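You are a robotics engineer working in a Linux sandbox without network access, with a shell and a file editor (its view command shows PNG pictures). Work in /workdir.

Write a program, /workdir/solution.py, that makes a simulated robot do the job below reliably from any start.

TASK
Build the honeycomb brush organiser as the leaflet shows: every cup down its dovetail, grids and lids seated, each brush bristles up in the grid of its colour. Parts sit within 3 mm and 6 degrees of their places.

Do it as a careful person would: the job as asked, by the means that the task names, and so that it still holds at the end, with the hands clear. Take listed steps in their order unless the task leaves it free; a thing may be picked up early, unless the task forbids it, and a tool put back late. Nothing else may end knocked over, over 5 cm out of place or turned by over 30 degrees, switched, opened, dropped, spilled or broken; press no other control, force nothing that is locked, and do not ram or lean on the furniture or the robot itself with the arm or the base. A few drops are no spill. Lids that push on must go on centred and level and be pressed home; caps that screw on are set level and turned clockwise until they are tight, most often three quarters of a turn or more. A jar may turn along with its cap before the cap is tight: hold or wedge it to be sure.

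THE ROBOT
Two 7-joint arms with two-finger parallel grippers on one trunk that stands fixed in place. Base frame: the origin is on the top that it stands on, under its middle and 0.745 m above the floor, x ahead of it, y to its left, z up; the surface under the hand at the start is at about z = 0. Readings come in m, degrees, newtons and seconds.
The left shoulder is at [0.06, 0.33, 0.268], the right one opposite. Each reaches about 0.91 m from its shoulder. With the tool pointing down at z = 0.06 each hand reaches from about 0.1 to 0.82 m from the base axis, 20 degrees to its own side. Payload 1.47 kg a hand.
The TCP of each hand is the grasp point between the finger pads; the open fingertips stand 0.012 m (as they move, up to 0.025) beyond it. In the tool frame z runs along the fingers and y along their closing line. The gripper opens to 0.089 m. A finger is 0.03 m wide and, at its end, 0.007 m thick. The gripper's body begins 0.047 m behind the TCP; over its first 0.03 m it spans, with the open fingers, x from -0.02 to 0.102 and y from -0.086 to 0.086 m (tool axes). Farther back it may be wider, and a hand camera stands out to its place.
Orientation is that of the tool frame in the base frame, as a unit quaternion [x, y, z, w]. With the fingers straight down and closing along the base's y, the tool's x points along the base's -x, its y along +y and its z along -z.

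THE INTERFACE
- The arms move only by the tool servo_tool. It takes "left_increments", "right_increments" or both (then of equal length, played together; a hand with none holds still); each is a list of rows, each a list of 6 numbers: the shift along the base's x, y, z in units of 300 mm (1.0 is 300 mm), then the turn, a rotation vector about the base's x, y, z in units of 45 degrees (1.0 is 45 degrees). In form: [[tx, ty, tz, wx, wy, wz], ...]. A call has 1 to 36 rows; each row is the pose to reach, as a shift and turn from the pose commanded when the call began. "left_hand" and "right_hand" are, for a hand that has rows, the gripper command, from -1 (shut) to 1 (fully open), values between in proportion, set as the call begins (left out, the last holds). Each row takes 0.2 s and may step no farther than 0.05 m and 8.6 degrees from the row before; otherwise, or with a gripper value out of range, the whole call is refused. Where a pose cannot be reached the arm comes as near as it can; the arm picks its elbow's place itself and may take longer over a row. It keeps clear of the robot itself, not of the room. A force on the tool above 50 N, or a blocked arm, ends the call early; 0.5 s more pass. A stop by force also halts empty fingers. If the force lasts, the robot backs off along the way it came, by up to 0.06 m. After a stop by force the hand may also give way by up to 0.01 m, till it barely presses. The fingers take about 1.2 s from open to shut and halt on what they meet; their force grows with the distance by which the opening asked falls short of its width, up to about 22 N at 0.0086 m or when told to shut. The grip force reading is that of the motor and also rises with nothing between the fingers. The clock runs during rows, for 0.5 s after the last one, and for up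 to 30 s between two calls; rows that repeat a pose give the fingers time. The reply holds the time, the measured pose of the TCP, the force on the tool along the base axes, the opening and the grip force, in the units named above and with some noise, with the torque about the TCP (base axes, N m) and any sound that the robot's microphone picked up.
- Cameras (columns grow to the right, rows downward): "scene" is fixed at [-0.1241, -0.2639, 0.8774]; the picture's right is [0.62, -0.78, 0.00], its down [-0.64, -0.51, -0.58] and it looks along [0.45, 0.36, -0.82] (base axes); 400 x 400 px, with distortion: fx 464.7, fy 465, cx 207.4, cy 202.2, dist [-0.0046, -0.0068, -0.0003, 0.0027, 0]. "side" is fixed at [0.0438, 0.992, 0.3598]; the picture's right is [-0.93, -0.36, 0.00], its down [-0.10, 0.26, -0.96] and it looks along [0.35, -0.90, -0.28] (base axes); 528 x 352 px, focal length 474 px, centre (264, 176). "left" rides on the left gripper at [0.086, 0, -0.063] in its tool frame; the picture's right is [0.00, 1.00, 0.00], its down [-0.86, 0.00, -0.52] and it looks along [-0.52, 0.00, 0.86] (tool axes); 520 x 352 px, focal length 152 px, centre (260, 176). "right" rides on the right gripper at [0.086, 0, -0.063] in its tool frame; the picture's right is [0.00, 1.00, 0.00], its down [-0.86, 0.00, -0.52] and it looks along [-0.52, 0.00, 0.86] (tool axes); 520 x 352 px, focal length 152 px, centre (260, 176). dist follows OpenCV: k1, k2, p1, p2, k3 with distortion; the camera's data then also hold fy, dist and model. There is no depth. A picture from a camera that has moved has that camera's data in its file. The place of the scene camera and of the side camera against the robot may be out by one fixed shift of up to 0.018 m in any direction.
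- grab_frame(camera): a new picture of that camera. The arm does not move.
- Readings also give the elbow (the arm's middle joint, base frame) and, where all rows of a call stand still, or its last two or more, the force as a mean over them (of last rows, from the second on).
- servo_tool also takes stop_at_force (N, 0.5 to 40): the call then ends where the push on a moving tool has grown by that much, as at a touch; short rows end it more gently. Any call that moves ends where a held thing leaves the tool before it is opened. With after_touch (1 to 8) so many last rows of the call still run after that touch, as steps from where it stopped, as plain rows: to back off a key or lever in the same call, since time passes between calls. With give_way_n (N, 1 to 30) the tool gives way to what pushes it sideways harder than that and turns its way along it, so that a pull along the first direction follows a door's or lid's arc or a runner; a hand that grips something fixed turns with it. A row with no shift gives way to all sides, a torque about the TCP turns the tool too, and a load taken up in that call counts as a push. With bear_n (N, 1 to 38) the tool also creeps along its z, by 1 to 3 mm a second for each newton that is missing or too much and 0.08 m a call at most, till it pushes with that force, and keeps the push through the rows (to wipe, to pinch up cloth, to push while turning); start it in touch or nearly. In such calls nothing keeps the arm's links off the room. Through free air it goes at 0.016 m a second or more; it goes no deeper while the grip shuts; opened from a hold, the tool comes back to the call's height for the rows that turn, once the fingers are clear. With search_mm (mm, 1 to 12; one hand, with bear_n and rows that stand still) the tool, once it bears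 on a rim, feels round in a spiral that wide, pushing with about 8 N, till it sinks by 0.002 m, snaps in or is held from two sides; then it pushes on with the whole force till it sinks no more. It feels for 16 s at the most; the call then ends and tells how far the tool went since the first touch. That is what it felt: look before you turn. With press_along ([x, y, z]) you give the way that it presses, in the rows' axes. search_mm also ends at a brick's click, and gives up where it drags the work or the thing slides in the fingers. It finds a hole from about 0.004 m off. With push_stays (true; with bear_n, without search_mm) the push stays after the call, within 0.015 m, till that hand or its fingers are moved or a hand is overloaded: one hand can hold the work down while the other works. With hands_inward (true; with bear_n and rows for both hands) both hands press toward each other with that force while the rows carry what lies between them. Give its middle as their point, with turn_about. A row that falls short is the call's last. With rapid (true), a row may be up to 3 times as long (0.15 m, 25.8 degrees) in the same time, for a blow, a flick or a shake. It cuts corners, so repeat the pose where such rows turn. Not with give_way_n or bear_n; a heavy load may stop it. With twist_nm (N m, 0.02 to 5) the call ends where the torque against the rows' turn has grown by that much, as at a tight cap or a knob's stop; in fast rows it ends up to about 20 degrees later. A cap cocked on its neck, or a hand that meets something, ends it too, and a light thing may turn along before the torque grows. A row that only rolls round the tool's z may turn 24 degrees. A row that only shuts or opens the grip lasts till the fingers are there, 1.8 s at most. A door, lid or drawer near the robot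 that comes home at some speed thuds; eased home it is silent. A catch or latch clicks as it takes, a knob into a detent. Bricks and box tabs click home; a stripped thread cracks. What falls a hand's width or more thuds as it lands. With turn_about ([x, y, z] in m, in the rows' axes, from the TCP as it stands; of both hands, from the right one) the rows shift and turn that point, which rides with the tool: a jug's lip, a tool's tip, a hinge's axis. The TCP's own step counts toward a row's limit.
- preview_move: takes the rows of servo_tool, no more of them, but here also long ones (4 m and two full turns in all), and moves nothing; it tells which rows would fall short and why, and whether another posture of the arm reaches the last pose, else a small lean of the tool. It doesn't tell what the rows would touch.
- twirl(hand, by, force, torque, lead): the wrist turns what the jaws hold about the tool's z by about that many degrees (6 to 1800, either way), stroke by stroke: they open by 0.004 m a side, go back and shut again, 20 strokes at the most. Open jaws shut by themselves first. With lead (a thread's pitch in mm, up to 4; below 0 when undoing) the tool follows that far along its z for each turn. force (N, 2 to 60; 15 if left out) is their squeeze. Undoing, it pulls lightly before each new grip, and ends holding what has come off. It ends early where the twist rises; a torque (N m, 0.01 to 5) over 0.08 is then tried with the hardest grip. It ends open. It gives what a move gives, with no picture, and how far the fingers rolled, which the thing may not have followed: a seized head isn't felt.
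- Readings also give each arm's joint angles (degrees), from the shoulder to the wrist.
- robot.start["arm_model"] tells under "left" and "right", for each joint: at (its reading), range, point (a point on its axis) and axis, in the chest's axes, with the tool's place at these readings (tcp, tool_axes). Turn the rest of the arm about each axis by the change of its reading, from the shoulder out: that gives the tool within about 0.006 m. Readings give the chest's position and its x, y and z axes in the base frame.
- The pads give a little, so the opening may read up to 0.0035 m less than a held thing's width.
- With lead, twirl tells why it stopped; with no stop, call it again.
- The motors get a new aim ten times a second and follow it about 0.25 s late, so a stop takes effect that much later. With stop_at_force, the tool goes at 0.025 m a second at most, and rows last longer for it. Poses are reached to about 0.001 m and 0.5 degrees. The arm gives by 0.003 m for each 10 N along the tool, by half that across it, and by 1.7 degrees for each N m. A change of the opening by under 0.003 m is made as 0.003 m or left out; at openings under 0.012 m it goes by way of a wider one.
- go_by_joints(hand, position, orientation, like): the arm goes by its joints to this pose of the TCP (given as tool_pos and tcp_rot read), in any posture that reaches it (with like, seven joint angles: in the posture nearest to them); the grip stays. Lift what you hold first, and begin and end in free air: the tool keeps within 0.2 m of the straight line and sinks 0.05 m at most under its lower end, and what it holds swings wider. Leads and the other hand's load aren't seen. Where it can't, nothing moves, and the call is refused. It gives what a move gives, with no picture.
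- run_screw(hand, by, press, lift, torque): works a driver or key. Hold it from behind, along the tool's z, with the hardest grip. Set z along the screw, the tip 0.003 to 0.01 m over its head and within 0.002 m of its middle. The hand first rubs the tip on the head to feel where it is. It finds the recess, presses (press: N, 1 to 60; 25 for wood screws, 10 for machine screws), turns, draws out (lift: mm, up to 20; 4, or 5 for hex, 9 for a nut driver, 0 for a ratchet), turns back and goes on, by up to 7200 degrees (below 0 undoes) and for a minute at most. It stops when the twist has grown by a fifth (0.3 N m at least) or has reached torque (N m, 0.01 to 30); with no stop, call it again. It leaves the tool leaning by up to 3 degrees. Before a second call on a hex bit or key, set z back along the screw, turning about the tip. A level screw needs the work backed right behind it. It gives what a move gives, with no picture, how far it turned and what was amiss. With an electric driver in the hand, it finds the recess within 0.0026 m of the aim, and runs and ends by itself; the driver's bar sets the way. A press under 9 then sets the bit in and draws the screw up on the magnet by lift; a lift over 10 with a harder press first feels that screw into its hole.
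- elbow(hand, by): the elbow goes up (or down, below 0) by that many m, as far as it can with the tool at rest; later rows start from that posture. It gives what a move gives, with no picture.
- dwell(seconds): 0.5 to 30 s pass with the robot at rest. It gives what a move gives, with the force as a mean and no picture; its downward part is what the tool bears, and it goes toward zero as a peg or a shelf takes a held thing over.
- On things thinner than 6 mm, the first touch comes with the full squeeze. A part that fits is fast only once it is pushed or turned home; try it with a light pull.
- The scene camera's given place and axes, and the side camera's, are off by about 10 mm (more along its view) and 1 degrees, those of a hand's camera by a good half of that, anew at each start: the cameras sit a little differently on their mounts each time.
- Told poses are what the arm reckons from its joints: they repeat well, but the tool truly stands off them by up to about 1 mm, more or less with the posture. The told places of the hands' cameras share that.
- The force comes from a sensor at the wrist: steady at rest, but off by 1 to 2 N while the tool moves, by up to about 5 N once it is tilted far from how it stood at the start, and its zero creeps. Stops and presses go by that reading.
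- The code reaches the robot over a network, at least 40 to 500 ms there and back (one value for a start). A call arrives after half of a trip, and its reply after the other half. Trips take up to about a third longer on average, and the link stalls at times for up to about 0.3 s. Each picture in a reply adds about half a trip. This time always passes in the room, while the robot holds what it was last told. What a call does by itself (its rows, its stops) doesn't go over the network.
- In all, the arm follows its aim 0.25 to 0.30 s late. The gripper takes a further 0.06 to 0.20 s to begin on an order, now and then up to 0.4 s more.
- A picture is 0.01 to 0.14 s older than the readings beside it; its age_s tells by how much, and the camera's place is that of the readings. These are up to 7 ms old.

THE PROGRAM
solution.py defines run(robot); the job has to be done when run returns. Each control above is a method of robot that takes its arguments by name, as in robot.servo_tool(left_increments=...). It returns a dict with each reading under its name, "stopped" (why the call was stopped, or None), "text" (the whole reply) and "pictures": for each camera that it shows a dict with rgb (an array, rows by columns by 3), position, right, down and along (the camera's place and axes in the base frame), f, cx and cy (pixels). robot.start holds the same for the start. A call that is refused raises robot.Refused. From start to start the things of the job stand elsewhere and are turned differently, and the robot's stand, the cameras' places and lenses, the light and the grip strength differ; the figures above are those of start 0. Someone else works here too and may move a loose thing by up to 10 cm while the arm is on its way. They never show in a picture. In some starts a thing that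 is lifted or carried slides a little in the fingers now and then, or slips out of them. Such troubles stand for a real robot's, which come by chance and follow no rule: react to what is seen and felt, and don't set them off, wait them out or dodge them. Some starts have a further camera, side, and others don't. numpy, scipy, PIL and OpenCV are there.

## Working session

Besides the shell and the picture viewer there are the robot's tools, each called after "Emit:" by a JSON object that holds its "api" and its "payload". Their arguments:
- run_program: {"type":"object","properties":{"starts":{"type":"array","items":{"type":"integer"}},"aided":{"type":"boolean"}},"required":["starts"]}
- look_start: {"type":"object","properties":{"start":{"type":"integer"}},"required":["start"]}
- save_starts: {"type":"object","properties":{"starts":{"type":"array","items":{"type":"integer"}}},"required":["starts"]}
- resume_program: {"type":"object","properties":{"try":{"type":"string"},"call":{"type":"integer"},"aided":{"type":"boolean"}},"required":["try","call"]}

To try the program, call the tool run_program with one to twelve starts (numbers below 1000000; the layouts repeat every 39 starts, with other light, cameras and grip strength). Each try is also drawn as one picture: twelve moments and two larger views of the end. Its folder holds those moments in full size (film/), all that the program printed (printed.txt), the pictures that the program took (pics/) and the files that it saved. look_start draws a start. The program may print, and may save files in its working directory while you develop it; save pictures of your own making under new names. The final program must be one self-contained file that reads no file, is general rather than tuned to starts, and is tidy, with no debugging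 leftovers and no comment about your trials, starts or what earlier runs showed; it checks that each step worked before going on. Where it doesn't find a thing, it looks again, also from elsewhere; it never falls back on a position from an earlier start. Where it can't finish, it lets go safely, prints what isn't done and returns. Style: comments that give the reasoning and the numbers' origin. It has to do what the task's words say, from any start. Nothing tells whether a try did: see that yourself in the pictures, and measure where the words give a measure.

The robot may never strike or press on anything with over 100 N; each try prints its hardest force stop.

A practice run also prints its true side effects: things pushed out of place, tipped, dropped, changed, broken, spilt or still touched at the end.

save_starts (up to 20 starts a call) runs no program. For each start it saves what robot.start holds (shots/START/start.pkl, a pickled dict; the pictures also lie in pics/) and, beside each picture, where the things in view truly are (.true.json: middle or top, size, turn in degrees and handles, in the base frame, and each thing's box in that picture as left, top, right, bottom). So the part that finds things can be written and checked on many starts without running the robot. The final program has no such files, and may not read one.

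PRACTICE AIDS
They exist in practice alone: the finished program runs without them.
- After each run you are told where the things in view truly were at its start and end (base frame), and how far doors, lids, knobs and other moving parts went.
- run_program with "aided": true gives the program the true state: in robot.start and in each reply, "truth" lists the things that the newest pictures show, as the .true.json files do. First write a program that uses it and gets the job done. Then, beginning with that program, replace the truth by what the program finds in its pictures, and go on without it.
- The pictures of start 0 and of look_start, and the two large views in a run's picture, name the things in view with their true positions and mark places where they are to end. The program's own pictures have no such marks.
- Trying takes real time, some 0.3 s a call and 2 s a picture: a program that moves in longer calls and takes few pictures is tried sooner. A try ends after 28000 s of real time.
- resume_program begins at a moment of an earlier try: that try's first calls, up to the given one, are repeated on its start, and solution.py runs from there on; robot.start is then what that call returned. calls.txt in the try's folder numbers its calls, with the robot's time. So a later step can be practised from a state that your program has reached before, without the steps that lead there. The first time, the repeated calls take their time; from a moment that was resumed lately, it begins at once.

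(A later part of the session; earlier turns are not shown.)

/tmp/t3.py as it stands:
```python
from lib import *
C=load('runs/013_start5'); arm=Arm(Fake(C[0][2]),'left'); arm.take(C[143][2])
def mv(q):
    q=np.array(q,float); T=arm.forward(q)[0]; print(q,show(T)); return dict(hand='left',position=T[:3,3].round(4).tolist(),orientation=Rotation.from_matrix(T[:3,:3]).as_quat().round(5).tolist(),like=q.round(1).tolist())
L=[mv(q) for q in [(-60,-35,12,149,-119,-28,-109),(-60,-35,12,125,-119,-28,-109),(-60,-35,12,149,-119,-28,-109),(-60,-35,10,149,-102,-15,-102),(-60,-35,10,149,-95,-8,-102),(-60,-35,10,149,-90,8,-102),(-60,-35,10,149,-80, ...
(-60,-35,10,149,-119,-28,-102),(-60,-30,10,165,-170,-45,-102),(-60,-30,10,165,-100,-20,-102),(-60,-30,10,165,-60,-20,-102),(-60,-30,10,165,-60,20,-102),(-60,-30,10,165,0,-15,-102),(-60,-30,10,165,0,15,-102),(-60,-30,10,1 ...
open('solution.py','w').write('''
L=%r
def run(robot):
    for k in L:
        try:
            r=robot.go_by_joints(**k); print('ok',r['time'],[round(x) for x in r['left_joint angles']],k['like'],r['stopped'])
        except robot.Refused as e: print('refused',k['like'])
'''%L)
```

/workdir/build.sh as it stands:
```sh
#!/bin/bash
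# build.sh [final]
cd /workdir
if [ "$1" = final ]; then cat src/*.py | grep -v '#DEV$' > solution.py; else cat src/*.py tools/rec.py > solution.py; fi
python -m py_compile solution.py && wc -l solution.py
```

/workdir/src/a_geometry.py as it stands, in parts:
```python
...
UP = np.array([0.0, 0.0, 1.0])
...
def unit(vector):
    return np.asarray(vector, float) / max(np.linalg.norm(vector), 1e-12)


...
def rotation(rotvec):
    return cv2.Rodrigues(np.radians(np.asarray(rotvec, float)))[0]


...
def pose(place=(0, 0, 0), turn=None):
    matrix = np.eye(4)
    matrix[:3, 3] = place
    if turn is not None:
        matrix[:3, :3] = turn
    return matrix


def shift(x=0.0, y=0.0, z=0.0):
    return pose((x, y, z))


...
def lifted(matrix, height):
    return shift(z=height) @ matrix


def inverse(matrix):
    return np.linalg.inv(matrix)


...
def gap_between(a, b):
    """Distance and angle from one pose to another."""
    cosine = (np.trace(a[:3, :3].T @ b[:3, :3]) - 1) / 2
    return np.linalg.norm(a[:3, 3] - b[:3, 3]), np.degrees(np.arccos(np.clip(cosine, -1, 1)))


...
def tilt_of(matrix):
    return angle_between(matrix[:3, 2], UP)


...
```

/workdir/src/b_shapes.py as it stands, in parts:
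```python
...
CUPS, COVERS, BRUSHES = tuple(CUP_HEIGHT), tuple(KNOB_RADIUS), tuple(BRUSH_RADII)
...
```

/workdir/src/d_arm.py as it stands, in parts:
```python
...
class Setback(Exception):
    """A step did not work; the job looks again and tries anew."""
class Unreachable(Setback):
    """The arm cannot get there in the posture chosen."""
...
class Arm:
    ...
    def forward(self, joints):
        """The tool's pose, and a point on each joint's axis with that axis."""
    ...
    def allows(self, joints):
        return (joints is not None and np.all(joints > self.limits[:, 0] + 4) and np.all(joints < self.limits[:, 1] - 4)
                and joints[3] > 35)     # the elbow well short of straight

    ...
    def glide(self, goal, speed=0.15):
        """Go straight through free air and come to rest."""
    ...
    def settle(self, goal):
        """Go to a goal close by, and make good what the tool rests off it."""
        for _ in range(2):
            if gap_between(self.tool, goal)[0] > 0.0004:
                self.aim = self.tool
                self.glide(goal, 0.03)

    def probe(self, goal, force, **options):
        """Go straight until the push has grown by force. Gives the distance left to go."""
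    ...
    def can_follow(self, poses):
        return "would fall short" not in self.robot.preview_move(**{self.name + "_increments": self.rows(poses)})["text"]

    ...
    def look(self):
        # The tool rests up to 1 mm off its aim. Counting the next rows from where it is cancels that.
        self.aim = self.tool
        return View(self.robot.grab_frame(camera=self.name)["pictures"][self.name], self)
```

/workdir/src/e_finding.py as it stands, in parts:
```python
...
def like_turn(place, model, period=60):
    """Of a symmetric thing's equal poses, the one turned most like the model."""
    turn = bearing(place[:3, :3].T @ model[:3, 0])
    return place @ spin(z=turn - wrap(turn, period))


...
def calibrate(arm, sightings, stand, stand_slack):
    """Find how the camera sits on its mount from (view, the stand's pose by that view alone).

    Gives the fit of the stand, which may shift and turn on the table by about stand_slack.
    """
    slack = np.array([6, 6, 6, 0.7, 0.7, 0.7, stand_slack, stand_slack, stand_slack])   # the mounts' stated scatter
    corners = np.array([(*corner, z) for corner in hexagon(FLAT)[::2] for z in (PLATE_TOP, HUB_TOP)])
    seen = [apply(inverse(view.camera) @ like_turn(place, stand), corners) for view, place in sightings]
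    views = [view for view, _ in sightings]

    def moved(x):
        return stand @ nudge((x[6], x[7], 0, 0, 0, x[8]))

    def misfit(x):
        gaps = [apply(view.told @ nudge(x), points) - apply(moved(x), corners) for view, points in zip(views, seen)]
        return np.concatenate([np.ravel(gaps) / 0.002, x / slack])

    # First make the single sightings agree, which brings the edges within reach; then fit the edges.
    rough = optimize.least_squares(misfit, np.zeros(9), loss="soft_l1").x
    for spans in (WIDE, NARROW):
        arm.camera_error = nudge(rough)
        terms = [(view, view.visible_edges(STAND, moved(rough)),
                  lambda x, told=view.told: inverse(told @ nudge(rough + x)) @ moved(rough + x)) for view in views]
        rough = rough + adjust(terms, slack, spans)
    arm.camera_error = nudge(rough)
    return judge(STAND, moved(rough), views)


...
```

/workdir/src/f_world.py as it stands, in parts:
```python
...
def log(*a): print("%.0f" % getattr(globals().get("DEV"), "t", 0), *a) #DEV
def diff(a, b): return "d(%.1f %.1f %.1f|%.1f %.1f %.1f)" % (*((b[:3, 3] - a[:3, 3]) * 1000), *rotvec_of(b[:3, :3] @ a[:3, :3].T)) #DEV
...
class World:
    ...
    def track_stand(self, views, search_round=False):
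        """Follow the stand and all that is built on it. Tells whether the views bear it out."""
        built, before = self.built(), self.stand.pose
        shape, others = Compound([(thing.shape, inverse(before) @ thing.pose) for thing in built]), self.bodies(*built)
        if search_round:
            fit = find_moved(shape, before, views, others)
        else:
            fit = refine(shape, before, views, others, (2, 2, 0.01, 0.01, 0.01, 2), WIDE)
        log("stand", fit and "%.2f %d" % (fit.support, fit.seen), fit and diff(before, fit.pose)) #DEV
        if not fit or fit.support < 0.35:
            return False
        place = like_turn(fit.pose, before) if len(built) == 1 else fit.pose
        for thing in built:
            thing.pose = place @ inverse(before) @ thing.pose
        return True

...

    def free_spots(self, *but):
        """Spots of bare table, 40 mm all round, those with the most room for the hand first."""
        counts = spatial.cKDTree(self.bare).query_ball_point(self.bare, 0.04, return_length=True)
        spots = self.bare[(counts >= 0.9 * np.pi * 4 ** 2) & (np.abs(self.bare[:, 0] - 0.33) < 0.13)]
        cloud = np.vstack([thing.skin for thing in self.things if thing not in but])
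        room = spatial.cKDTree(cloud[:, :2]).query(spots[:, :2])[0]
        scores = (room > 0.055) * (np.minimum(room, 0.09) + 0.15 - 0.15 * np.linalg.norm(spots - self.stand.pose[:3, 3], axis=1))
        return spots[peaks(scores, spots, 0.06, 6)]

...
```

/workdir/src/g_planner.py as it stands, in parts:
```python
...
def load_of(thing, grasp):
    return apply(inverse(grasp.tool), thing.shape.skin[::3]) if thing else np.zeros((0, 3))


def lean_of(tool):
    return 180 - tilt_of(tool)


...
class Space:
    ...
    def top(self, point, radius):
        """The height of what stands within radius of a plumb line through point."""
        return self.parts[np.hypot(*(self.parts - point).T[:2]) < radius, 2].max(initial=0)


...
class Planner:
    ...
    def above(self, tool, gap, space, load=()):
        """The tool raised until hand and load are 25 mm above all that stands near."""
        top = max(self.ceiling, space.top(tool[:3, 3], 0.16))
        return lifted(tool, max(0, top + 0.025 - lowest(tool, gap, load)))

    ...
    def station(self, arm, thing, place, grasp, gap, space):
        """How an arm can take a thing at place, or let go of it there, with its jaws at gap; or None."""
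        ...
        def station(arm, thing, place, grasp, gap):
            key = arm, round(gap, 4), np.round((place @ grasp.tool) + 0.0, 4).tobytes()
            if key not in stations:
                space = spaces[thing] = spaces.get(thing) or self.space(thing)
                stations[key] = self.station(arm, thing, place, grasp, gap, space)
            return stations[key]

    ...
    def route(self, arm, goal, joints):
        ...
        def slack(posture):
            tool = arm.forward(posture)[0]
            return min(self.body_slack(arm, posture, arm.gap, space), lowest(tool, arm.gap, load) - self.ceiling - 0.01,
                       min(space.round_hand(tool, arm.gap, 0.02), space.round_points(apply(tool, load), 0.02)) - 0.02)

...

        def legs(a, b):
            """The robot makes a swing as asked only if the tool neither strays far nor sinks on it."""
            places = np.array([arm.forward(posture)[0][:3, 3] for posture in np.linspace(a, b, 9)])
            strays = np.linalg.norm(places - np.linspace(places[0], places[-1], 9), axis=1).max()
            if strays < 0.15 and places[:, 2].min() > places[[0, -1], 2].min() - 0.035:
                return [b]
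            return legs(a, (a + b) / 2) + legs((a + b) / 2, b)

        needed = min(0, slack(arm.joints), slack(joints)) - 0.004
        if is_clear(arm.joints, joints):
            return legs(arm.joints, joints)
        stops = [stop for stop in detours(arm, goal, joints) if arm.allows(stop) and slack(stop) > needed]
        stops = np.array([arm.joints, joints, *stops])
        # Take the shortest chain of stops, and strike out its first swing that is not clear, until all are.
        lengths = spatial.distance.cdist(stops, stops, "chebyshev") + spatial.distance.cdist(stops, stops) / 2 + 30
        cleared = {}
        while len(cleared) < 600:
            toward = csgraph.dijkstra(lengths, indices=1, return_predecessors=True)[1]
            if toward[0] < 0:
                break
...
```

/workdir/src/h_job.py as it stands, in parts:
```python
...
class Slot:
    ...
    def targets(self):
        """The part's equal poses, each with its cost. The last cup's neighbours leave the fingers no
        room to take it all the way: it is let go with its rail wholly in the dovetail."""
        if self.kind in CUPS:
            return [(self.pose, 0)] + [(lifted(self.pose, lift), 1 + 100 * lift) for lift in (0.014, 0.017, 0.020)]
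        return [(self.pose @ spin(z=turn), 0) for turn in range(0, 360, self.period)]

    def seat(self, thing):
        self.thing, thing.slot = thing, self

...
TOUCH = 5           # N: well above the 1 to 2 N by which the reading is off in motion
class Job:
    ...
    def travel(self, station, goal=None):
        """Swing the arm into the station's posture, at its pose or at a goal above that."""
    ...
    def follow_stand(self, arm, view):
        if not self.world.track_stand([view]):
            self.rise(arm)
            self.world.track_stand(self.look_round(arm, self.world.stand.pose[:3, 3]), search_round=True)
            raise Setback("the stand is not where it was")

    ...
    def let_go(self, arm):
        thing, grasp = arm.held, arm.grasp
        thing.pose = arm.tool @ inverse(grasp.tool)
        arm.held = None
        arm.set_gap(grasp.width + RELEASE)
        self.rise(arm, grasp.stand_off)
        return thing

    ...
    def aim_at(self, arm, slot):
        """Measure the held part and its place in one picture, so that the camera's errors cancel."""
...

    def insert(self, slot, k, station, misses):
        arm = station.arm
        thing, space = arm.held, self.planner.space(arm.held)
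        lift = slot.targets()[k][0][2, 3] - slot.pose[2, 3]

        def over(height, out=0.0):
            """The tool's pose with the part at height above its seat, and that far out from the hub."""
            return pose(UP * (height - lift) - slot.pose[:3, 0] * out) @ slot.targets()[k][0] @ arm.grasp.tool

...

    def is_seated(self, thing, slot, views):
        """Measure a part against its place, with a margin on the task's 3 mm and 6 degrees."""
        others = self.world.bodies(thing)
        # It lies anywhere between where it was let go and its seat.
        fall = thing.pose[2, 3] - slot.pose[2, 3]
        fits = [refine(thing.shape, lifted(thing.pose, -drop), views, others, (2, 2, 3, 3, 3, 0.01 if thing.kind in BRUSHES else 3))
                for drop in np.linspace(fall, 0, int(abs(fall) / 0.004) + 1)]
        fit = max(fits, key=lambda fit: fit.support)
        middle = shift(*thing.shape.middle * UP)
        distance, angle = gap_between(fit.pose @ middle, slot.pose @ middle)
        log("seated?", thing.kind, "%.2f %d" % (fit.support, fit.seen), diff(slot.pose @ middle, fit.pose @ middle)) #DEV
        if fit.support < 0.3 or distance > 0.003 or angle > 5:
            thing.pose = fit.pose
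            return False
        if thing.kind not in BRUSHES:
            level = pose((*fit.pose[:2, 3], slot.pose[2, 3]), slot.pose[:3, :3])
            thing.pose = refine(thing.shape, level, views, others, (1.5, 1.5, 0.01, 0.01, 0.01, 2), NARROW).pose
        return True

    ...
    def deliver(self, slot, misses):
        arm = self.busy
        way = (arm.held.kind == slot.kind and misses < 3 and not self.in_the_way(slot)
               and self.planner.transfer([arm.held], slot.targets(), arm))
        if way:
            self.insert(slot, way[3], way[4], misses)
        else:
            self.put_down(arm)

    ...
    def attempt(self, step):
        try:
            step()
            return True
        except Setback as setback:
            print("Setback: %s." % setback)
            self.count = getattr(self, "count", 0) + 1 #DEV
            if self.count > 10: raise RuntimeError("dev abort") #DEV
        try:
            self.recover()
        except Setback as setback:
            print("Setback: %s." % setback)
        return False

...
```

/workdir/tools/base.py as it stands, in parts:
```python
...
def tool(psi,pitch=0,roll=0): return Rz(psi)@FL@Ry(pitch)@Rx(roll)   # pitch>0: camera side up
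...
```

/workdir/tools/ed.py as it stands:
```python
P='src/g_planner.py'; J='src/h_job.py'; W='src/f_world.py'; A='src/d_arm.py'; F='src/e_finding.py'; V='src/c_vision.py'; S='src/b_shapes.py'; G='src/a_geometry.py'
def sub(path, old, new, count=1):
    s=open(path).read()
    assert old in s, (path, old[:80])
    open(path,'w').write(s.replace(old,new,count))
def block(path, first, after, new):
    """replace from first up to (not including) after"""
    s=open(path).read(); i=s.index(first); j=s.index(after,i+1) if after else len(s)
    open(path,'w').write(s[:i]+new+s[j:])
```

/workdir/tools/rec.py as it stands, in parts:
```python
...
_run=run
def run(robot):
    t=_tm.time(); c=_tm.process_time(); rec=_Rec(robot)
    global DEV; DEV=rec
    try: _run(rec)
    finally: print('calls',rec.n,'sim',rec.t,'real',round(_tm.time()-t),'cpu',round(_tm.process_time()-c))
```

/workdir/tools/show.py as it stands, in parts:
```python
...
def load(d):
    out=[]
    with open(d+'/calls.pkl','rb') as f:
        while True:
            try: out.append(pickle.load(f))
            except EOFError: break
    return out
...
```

```bash
cd /workdir && python - <<'EOF'
s=open('/tmp/t3.py').read()
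i=s.index("L=[mv(q)"); j=s.index("open('solution.py'")
s=s[:i]+'''L=[mv(q) for q in [(-60,-35,12,149,-119,-28,-109),(-60,-35,12,125,-119,-28,-109),(-60,-35,12,149,-119,-28,-109),(-60,-35,10,149,-102,-15,-102),(-60,-35,10,149,-95,-8,-102),(-60,-35,10,149,-90,8,-102),(-60,-35,10,149,-80,15,-102),(-60,-35,10,149,-95,-8,-102),
(-60,-35,10,149,-119,-28,-102),(-60,-30,10,165,-170,-45,-102),(-60,-30,10,165,-100,-20,-102),(-60,-30,10,165,-60,-20,-102),(-60,-30,10,165,-60,20,-102),(-60,-30,10,165,0,-15,-102),(-60,-30,10,165,0,15,-102),(-60,-30,10,165,0,45,-102)]]
'''+s[j:]
open('/tmp/t3.py','w').write(s)
EOF
./py /tmp/t3.py | cut -c1-90
```

```text
[ -60.  -35.   12.  149. -119.  -28. -109.] (0.410 0.494 0.291 y65 t128)
[ -60.  -35.   12.  125. -119.  -28. -109.] (0.463 0.517 0.502 y78 t107)
[ -60.  -35.   12.  149. -119.  -28. -109.] (0.410 0.494 0.291 y65 t128)
[ -60.  -35.   10.  149. -102.  -15. -102.] (0.424 0.563 0.338 y61 t118)
[ -60.  -35.   10.  149.  -95.   -8. -102.] (0.419 0.595 0.351 y65 t116)
[ -60.  -35.   10.  149.  -90.    8. -102.] (0.380 0.655 0.358 y85 t113)
[ -60.  -35.   10.  149.  -80.   15. -102.] (0.357 0.677 0.362 y86 t114)
[ -60.  -35.   10.  149.  -95.   -8. -102.] (0.419 0.595 0.351 y65 t116)
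[ -60.  -35.   10.  149. -119.  -28. -102.] (0.405 0.504 0.296 y57 t128)
[ -60.  -30.   10.  165. -170.  -45. -102.] (0.156 0.408 0.113 y-31 t178)
[ -60.  -30.   10.  165. -100.  -20. -102.] (0.376 0.490 0.181 y35 t137)
[ -60.  -30.   10.  165.  -60.  -20. -102.] (0.413 0.556 0.256 y8 t125)
[ -60.  -30.   10.  165.  -60.   20. -102.] (0.278 0.634 0.173 y96 t139)
[ -60.  -30.   10.  165.    0.  -15. -102.] (0.342 0.678 0.300 y-18 t120)
[ -60.  -30.   10.  165.    0.   15. -102.] (0.295 0.635 0.183 y-8 t150)
[ -60.  -30.   10.  165.    0.   45. -102.] (0.219 0.550 0.113 y162 t175)
```

Emit:
{"api": "resume_program", "payload": {"try": "runs/013_start5", "call": 143}}

```text
start 5: the program ran to its end; ended at 251 s after 16 calls; force stops 0; side effects: hc cup1 is still touched; picture: runs/016_start5/film.png
truly, at the start (base frame, m): honeycomb stand middle [0.346, 0.193, 0.036], turned 57.0 degrees; tall hexagon cup middle [0.345, 0.377, 0.054], turned 114.0 degrees; black brush grid middle [0.385, 0.0, 0.022], turned -90.0 degrees; black eye brush middle [0.365, -0.066, 0.088], turned -90.0 degrees; black eye brush middle [0.408, -0.111, 0.088], turned -90.0 degrees; black eye brush middle [0.365, -0.156, 0.088], turned -90.0 degrees; tall hexagon cup middle [0.455, 0.39, 0.05], turned 121.0 degrees; purple brush grid middle [0.317, -0.025, 0.022], turned -90.0 degrees; purple cheek brush middle [0.408, -0.066, 0.088], turned -90.0 degrees; purple cheek brush middle [0.365, -0.111, 0.088], turned -90.0 degrees; purple cheek brush middle [0.408, -0.156, 0.088], turned -90.0 degrees; medium hexagon cup middle [0.236, 0.476, 0.043], turned -90.0 degrees; hexagon lid middle [0.235, 0.014, 0.022], turned 101.0 degrees; medium hexagon cup middle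 [0.449, 0.504, 0.039], turned 116.0 degrees; hexagon lid middle [0.25, -0.075, 0.022], turned -90.0 degrees; low hexagon cup middle [0.211, 0.59, 0.03], turned -104.0 degrees
truly, at the end (base frame, m): honeycomb stand middle [0.346, 0.193, 0.036], turned 57.0 degrees; tall hexagon cup middle [0.373, 0.234, 0.058], turned 58.0 degrees; black brush grid middle [0.385, 0.0, 0.022], turned -90.0 degrees; black eye brush middle [0.365, -0.066, 0.088], turned -90.0 degrees; black eye brush middle [0.408, -0.111, 0.088], turned -90.0 degrees; black eye brush middle [0.365, -0.156, 0.088], turned -90.0 degrees; tall hexagon cup middle [0.219, 0.551, 0.066], turned 159.0 degrees; purple brush grid middle [0.317, -0.025, 0.022], turned -90.0 degrees; purple cheek brush middle [0.408, -0.066, 0.088], turned -90.0 degrees; purple cheek brush middle [0.365, -0.111, 0.088], turned -90.0 degrees; purple cheek brush middle [0.408, -0.156, 0.088], turned -90.0 degrees; medium hexagon cup middle [0.236, 0.476, 0.043], turned -90.0 degrees; hexagon lid middle [0.235, 0.014, 0.022], turned 101.0 degrees; medium hexagon cup middle [0.449, 0.504, 0.039], turned 116.0 degrees; hexagon lid middle [0.25, -0.075, 0.022], turned -90.0 degrees; low hexagon cup middle [0.137, 0.55, 0.024], turned -63.0 degrees
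ok 231.0 [-58, -35, 11, 148, -121, -27, -107] [-60.0, -35.0, 12.0, 149.0, -119.0, -28.0, -109.0] None
ok 232.4 [-58, -34, 11, 124, -122, -27, -107] [-60.0, -35.0, 12.0, 125.0, -119.0, -28.0, -109.0] None
ok 233.9 [-57, -34, 10, 148, -122, -26, -106] [-60.0, -35.0, 12.0, 149.0, -119.0, -28.0, -109.0] None
ok 235.2 [-59, -35, 9, 148, -106, -14, -98] [-60.0, -35.0, 10.0, 149.0, -102.0, -15.0, -102.0] None
ok 236.2 [-59, -35, 9, 148, -98, -7, -99] [-60.0, -35.0, 10.0, 149.0, -95.0, -8.0, -102.0] None
ok 237.5 [-60, -35, 10, 149, -90, 8, -102] [-60.0, -35.0, 10.0, 149.0, -90.0, 8.0, -102.0] None
ok 238.5 [-59, -35, 9, 149, -80, 16, -102] [-60.0, -35.0, 10.0, 149.0, -80.0, 15.0, -102.0] None
ok 239.9 [-57, -35, 8, 149, -97, -6, -101] [-60.0, -35.0, 10.0, 149.0, -95.0, -8.0, -102.0] None
ok 241.3 [-58, -35, 8, 149, -120, -27, -101] [-60.0, -35.0, 10.0, 149.0, -119.0, -28.0, -102.0] None
refused [-60.0, -30.0, 10.0, 165.0, -170.0, -45.0, -102.0]
ok 242.7 [-57, -30, 8, 165, -101, -18, -101] [-60.0, -30.0, 10.0, 165.0, -100.0, -20.0, -102.0] None
ok 244.4 [-60, -30, 10, 165, -59, -20, -103] [-60.0, -30.0, 10.0, 165.0, -60.0, -20.0, -102.0] None
ok 246.1 [-59, -30, 9, 165, -60, 20, -102] [-60.0, -30.0, 10.0, 165.0, -60.0, 20.0, -102.0] None
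ok 248.1 [-61, -30, 10, 165, -4, -15, -99] [-60.0, -30.0, 10.0, 165.0, 0.0, -15.0, -102.0] None
ok 249.6 [-58, -30, 7, 165, -5, 15, -99] [-60.0, -30.0, 10.0, 165.0, 0.0, 15.0, -102.0] None
ok 251.1 [-62, -30, 12, 165, 2, 45, -104] [-60.0, -30.0, 10.0, 165.0, 0.0, 45.0, -102.0] None
```

```bash
cd /workdir && ./py - <<'EOF'
from ed import *
block(P,'        def legs(a, b):','        needed = min(0,','''        def legs(a, b):
            """The robot makes a swing as asked only if the tool neither strays far nor sinks on it, nor
            tips a load. It does not find a posture again in which the wrist is straight."""
            tools = np.array([arm.forward(posture)[0] for posture in np.linspace(a, b, 9)])
            places, leans = tools[:, :3, 3], [lean_of(tool) for tool in tools]
            strays = np.linalg.norm(places - np.linspace(places[0], places[-1], 9), axis=1).max()
            tips = arm.held and max(leans) > max(leans[0], leans[-1]) + 5
            if strays < 0.15 and places[:, 2].min() > places[[0, -1], 2].min() - 0.035 and not tips:
                return [b]
            middle = max((a + (b - a) * share for share in (0.5, 0.4, 0.6, 0.3, 0.7)), key=lambda stop: min(abs(stop[5]), 9))
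            return legs(a, middle) + legs(middle, b)

''')
sub(P,"if arm.allows(stop) and slack(stop) > needed]","if arm.allows(stop) and abs(stop[5]) > 9 and slack(stop) > needed]")
sub(F,"slack = np.array([6, 6, 6, 0.7,","slack = np.array([6, 6, 12, 0.7,")
sub(W,'''    def free_spots(self, *but):
        """Spots of bare table, 40 mm all round, those with the most room for the hand first."""
        counts = spatial.cKDTree(self.bare).query_ball_point(self.bare, 0.04, return_length=True)
        spots = self.bare[(counts >= 0.9 * np.pi * 4 ** 2) & (np.abs(self.bare[:, 0] - 0.33) < 0.13)]
''','''    def free_spots(self, *but):
        """Spots of bare table, 40 mm all round and in easy reach, those with the most room for the hand first."""
        counts = spatial.cKDTree(self.bare).query_ball_point(self.bare, 0.04, return_length=True)
        x, y, _ = self.bare.T
        spots = self.bare[(counts >= 0.9 * np.pi * 4 ** 2) & (np.abs(x - 0.33) < 0.15) & (np.hypot(x - 0.06, np.abs(y) - 0.33) > 0.25)]
''')
sub(W,'''        if not fit or fit.support < 0.35:
            return False
        place''','''        if fit and fit.seen < 40:       # too little of it shows to tell
            return True
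        if not fit or fit.support < 0.35:
            return False
        place''')
sub(J,'''        middle = shift(*thing.shape.middle * UP)
        distance, angle = gap_between(fit.pose @ middle, slot.pose @ middle)
''','''        fit.pose, middle = like_turn(fit.pose, slot.pose, slot.period), shift(*thing.shape.middle * UP)
        distance, angle = gap_between(fit.pose @ middle, slot.pose @ middle)
        angle = tilt_of(fit.pose) if thing.kind in BRUSHES else angle
''')
block(J,'    def insert(self, slot','    def is_seated(','''    def insert(self, slot, k, station):
        arm = station.arm
        thing, space = arm.held, self.planner.space(arm.held)
        lift = slot.targets()[k][0][2, 3] - slot.pose[2, 3]

        def over(height, out=0.0):
            """The tool's pose with the part at height above its seat, and that far out from the hub."""
            outward = unit((slot.pose - self.world.stand.pose)[:3, 3] * (1, 1, 0))
            return pose(UP * (height - lift) + outward * out) @ slot.targets()[k][0] @ arm.grasp.tool

        self.travel(station, self.planner.above(station.tool, arm.gap, space, load_of(thing, arm.grasp)))
        self.aim_at(arm, slot)
        distance, angle = gap_between(over(lift), station.tool)
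        if distance > 0.008 or angle > 8:
            raise Setback("the %s or its place has shifted" % thing.kind)
        # Wait just above what borders on the way down; a cover, higher, so as not to hide its cup.
        wait = space.top(slot.pose[:3, 3], 0.009 if slot.kind in BRUSHES else 0.036) + 0.007 - slot.pose[2, 3]
        wait = max(wait, 0.042 * (slot.kind in COVERS))
        # A neighbour may lean 3 mm into the way. So cups and covers come down farther out, and move in at the last.
        out = 0.006 * (slot.kind not in BRUSHES)
        if not arm.can_follow([over(wait, out), over(lift)]):
            self.planner.refused.append(station)
            raise Unreachable("the %s hand cannot get down to the stand" % arm.name)
        for _ in range(3):
            arm.glide(over(wait, out), 0.08)
            self.aim_at(arm, slot)
            distance, angle = gap_between(arm.tool, over(wait, out))
            if distance < 0.002 and angle < 1.5:
                break
        entry = slot.depth + 0.006
        if arm.probe(over(entry, out), TOUCH) > 0.004:
            raise Setback("something is in the way of the %s" % thing.kind)
        # Where it lands on a rim, feel round. A cup is not tried farther out, where its rail would pass the slot by.
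        for side in (None, 180, 90, 270) if slot.kind in CUPS else (None, 0, 120, 240, 60, 180, 300):
            aside = np.zeros(3) if side is None else rotation((0, 0, side)) @ (over(0, 0.0018) - over(0))[:3, 3]
            arm.settle(pose(aside) @ over(entry))
            log("entry", side, diff(over(entry), arm.tool), arm.force) #DEV
            if self.push_home(arm, slot, over(lift)):
                break
            arm.glide(lifted(arm.aim, over(entry)[2, 3] - arm.aim[2, 3]))
        else:
            raise Setback("the %s does not find its way in" % thing.kind)
        self.let_go(arm)
        view = arm.look()
        self.follow_stand(arm, view)
        if not self.is_seated(thing, slot, [view]):
            raise Setback("the %s is not seated" % thing.kind)
        slot.seat(thing)

    def push_home(self, arm, slot, seat):
        """Lower the part until it bears, with the tool about at seat. False if it does not enter."""
        def short():
            return arm.tool[2, 3] - seat[2, 3]

        def height():
            return (arm.tool @ inverse(arm.grasp.tool))[2, 3] - slot.pose[2, 3]

        def lower(force, **options):
            arm.probe(lifted(arm.aim, seat[2, 3] - beyond - arm.aim[2, 3]), force, **options)
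            log("lower", force, diff(seat, arm.tool), arm.force) #DEV

        # One camera judges heights to 3 mm. So aim that far past the seat, unless the part is to be let go above it.
        beyond = 0.003 * (height() - short() < 0.005)
        lower(TOUCH)
        if height() > slot.depth - 0.003 and slot.kind not in BRUSHES:
            lower(2 * TOUCH)        # enough for a chamfer to push a cup along its play
        if height() > slot.depth - 0.003:
            return False
        # What has entered and rubs is pushed harder, the hand yielding sideways so that it does not bind.
        if short() > 0.0015 + 0.003 * (slot.kind in BRUSHES) or slot.kind in COVERS:
            lower(12, give_way_n=2)
        if short() > 0.004 and slot.kind not in BRUSHES:
            lower(25, give_way_n=2)
        if short() > 0.0045 or np.linalg.norm((arm.tool - seat)[:2, 3]) > 0.003:
            raise Setback("the %s does not go down into its place" % slot.kind)
        return True

''')
sub(J,"self.insert(slot, way[3], way[4], misses)","self.insert(slot, way[3], way[4])")
sub(J,'''raise RuntimeError("dev abort") #DEV''','''raise SystemError("dev abort") #DEV''')
sub('tools/rec.py',"    try: _run(rec)\n","    try: _run(rec)\n    except SystemError: print('DEV ABORT')\n")
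EOF
./build.sh; ./py tools/dry.py 2 14 | cut -c1-400
```

```text
2068 solution.py
2 cpu 21 travel 70s taL:0.0/0.0/0.2 taL:0.0/0.4/0.8 meL:0.3/0.0/1.8 meL:0.0/0.4/0.8 [3] loL:0.3/0.0/2.5f [3] [2] loL:0.3/0.0/1.2^ [2] liL:0.0/0.0/2.1f [2] liL:0.0/0.0/1.0 liL:0.0/0.0/0.7 puL:0.0/0.0/0.3 blL:0.0/0.0/0.3 liL:0.0/0.0/0.3 blL:0.0/0.0/0.1 blL:0.0/0.0/0.1 puL:0.0/0.0/0.5 [2] puL:0.0/0.0/0.1 puL:0.0/0.0/0.5 blL:0.0/0.0/0.1
14 cpu 21 travel 92s taL:0.0/0.0/0.3 [2] [3] taR:0.0/0.0/0.8 [2] [2] meL:0.0/0.0/2.5f [4] [2] meL:0.0/1.8/0.8F loL:0.2/0.1/1.8 [2] [2] loL:0.3/0.0/0.9^ liL:0.0/0.0/1.1 liL:0.0/0.0/1.1 blL:0.0/0.0/0.5 liL:0.0/0.0/0.5 puL:0.0/0.4/0.3 liL:0.0/0.0/0.3 blL:0.0/0.0/0.0 blL:0.0/0.7/0.1 [2] blR:0.0/0.0/0.1 [2] puR:0.0/0.0/0.5 puR:0.0/0.1/0.1 [2] puR:0.0/0.0/0.5
```

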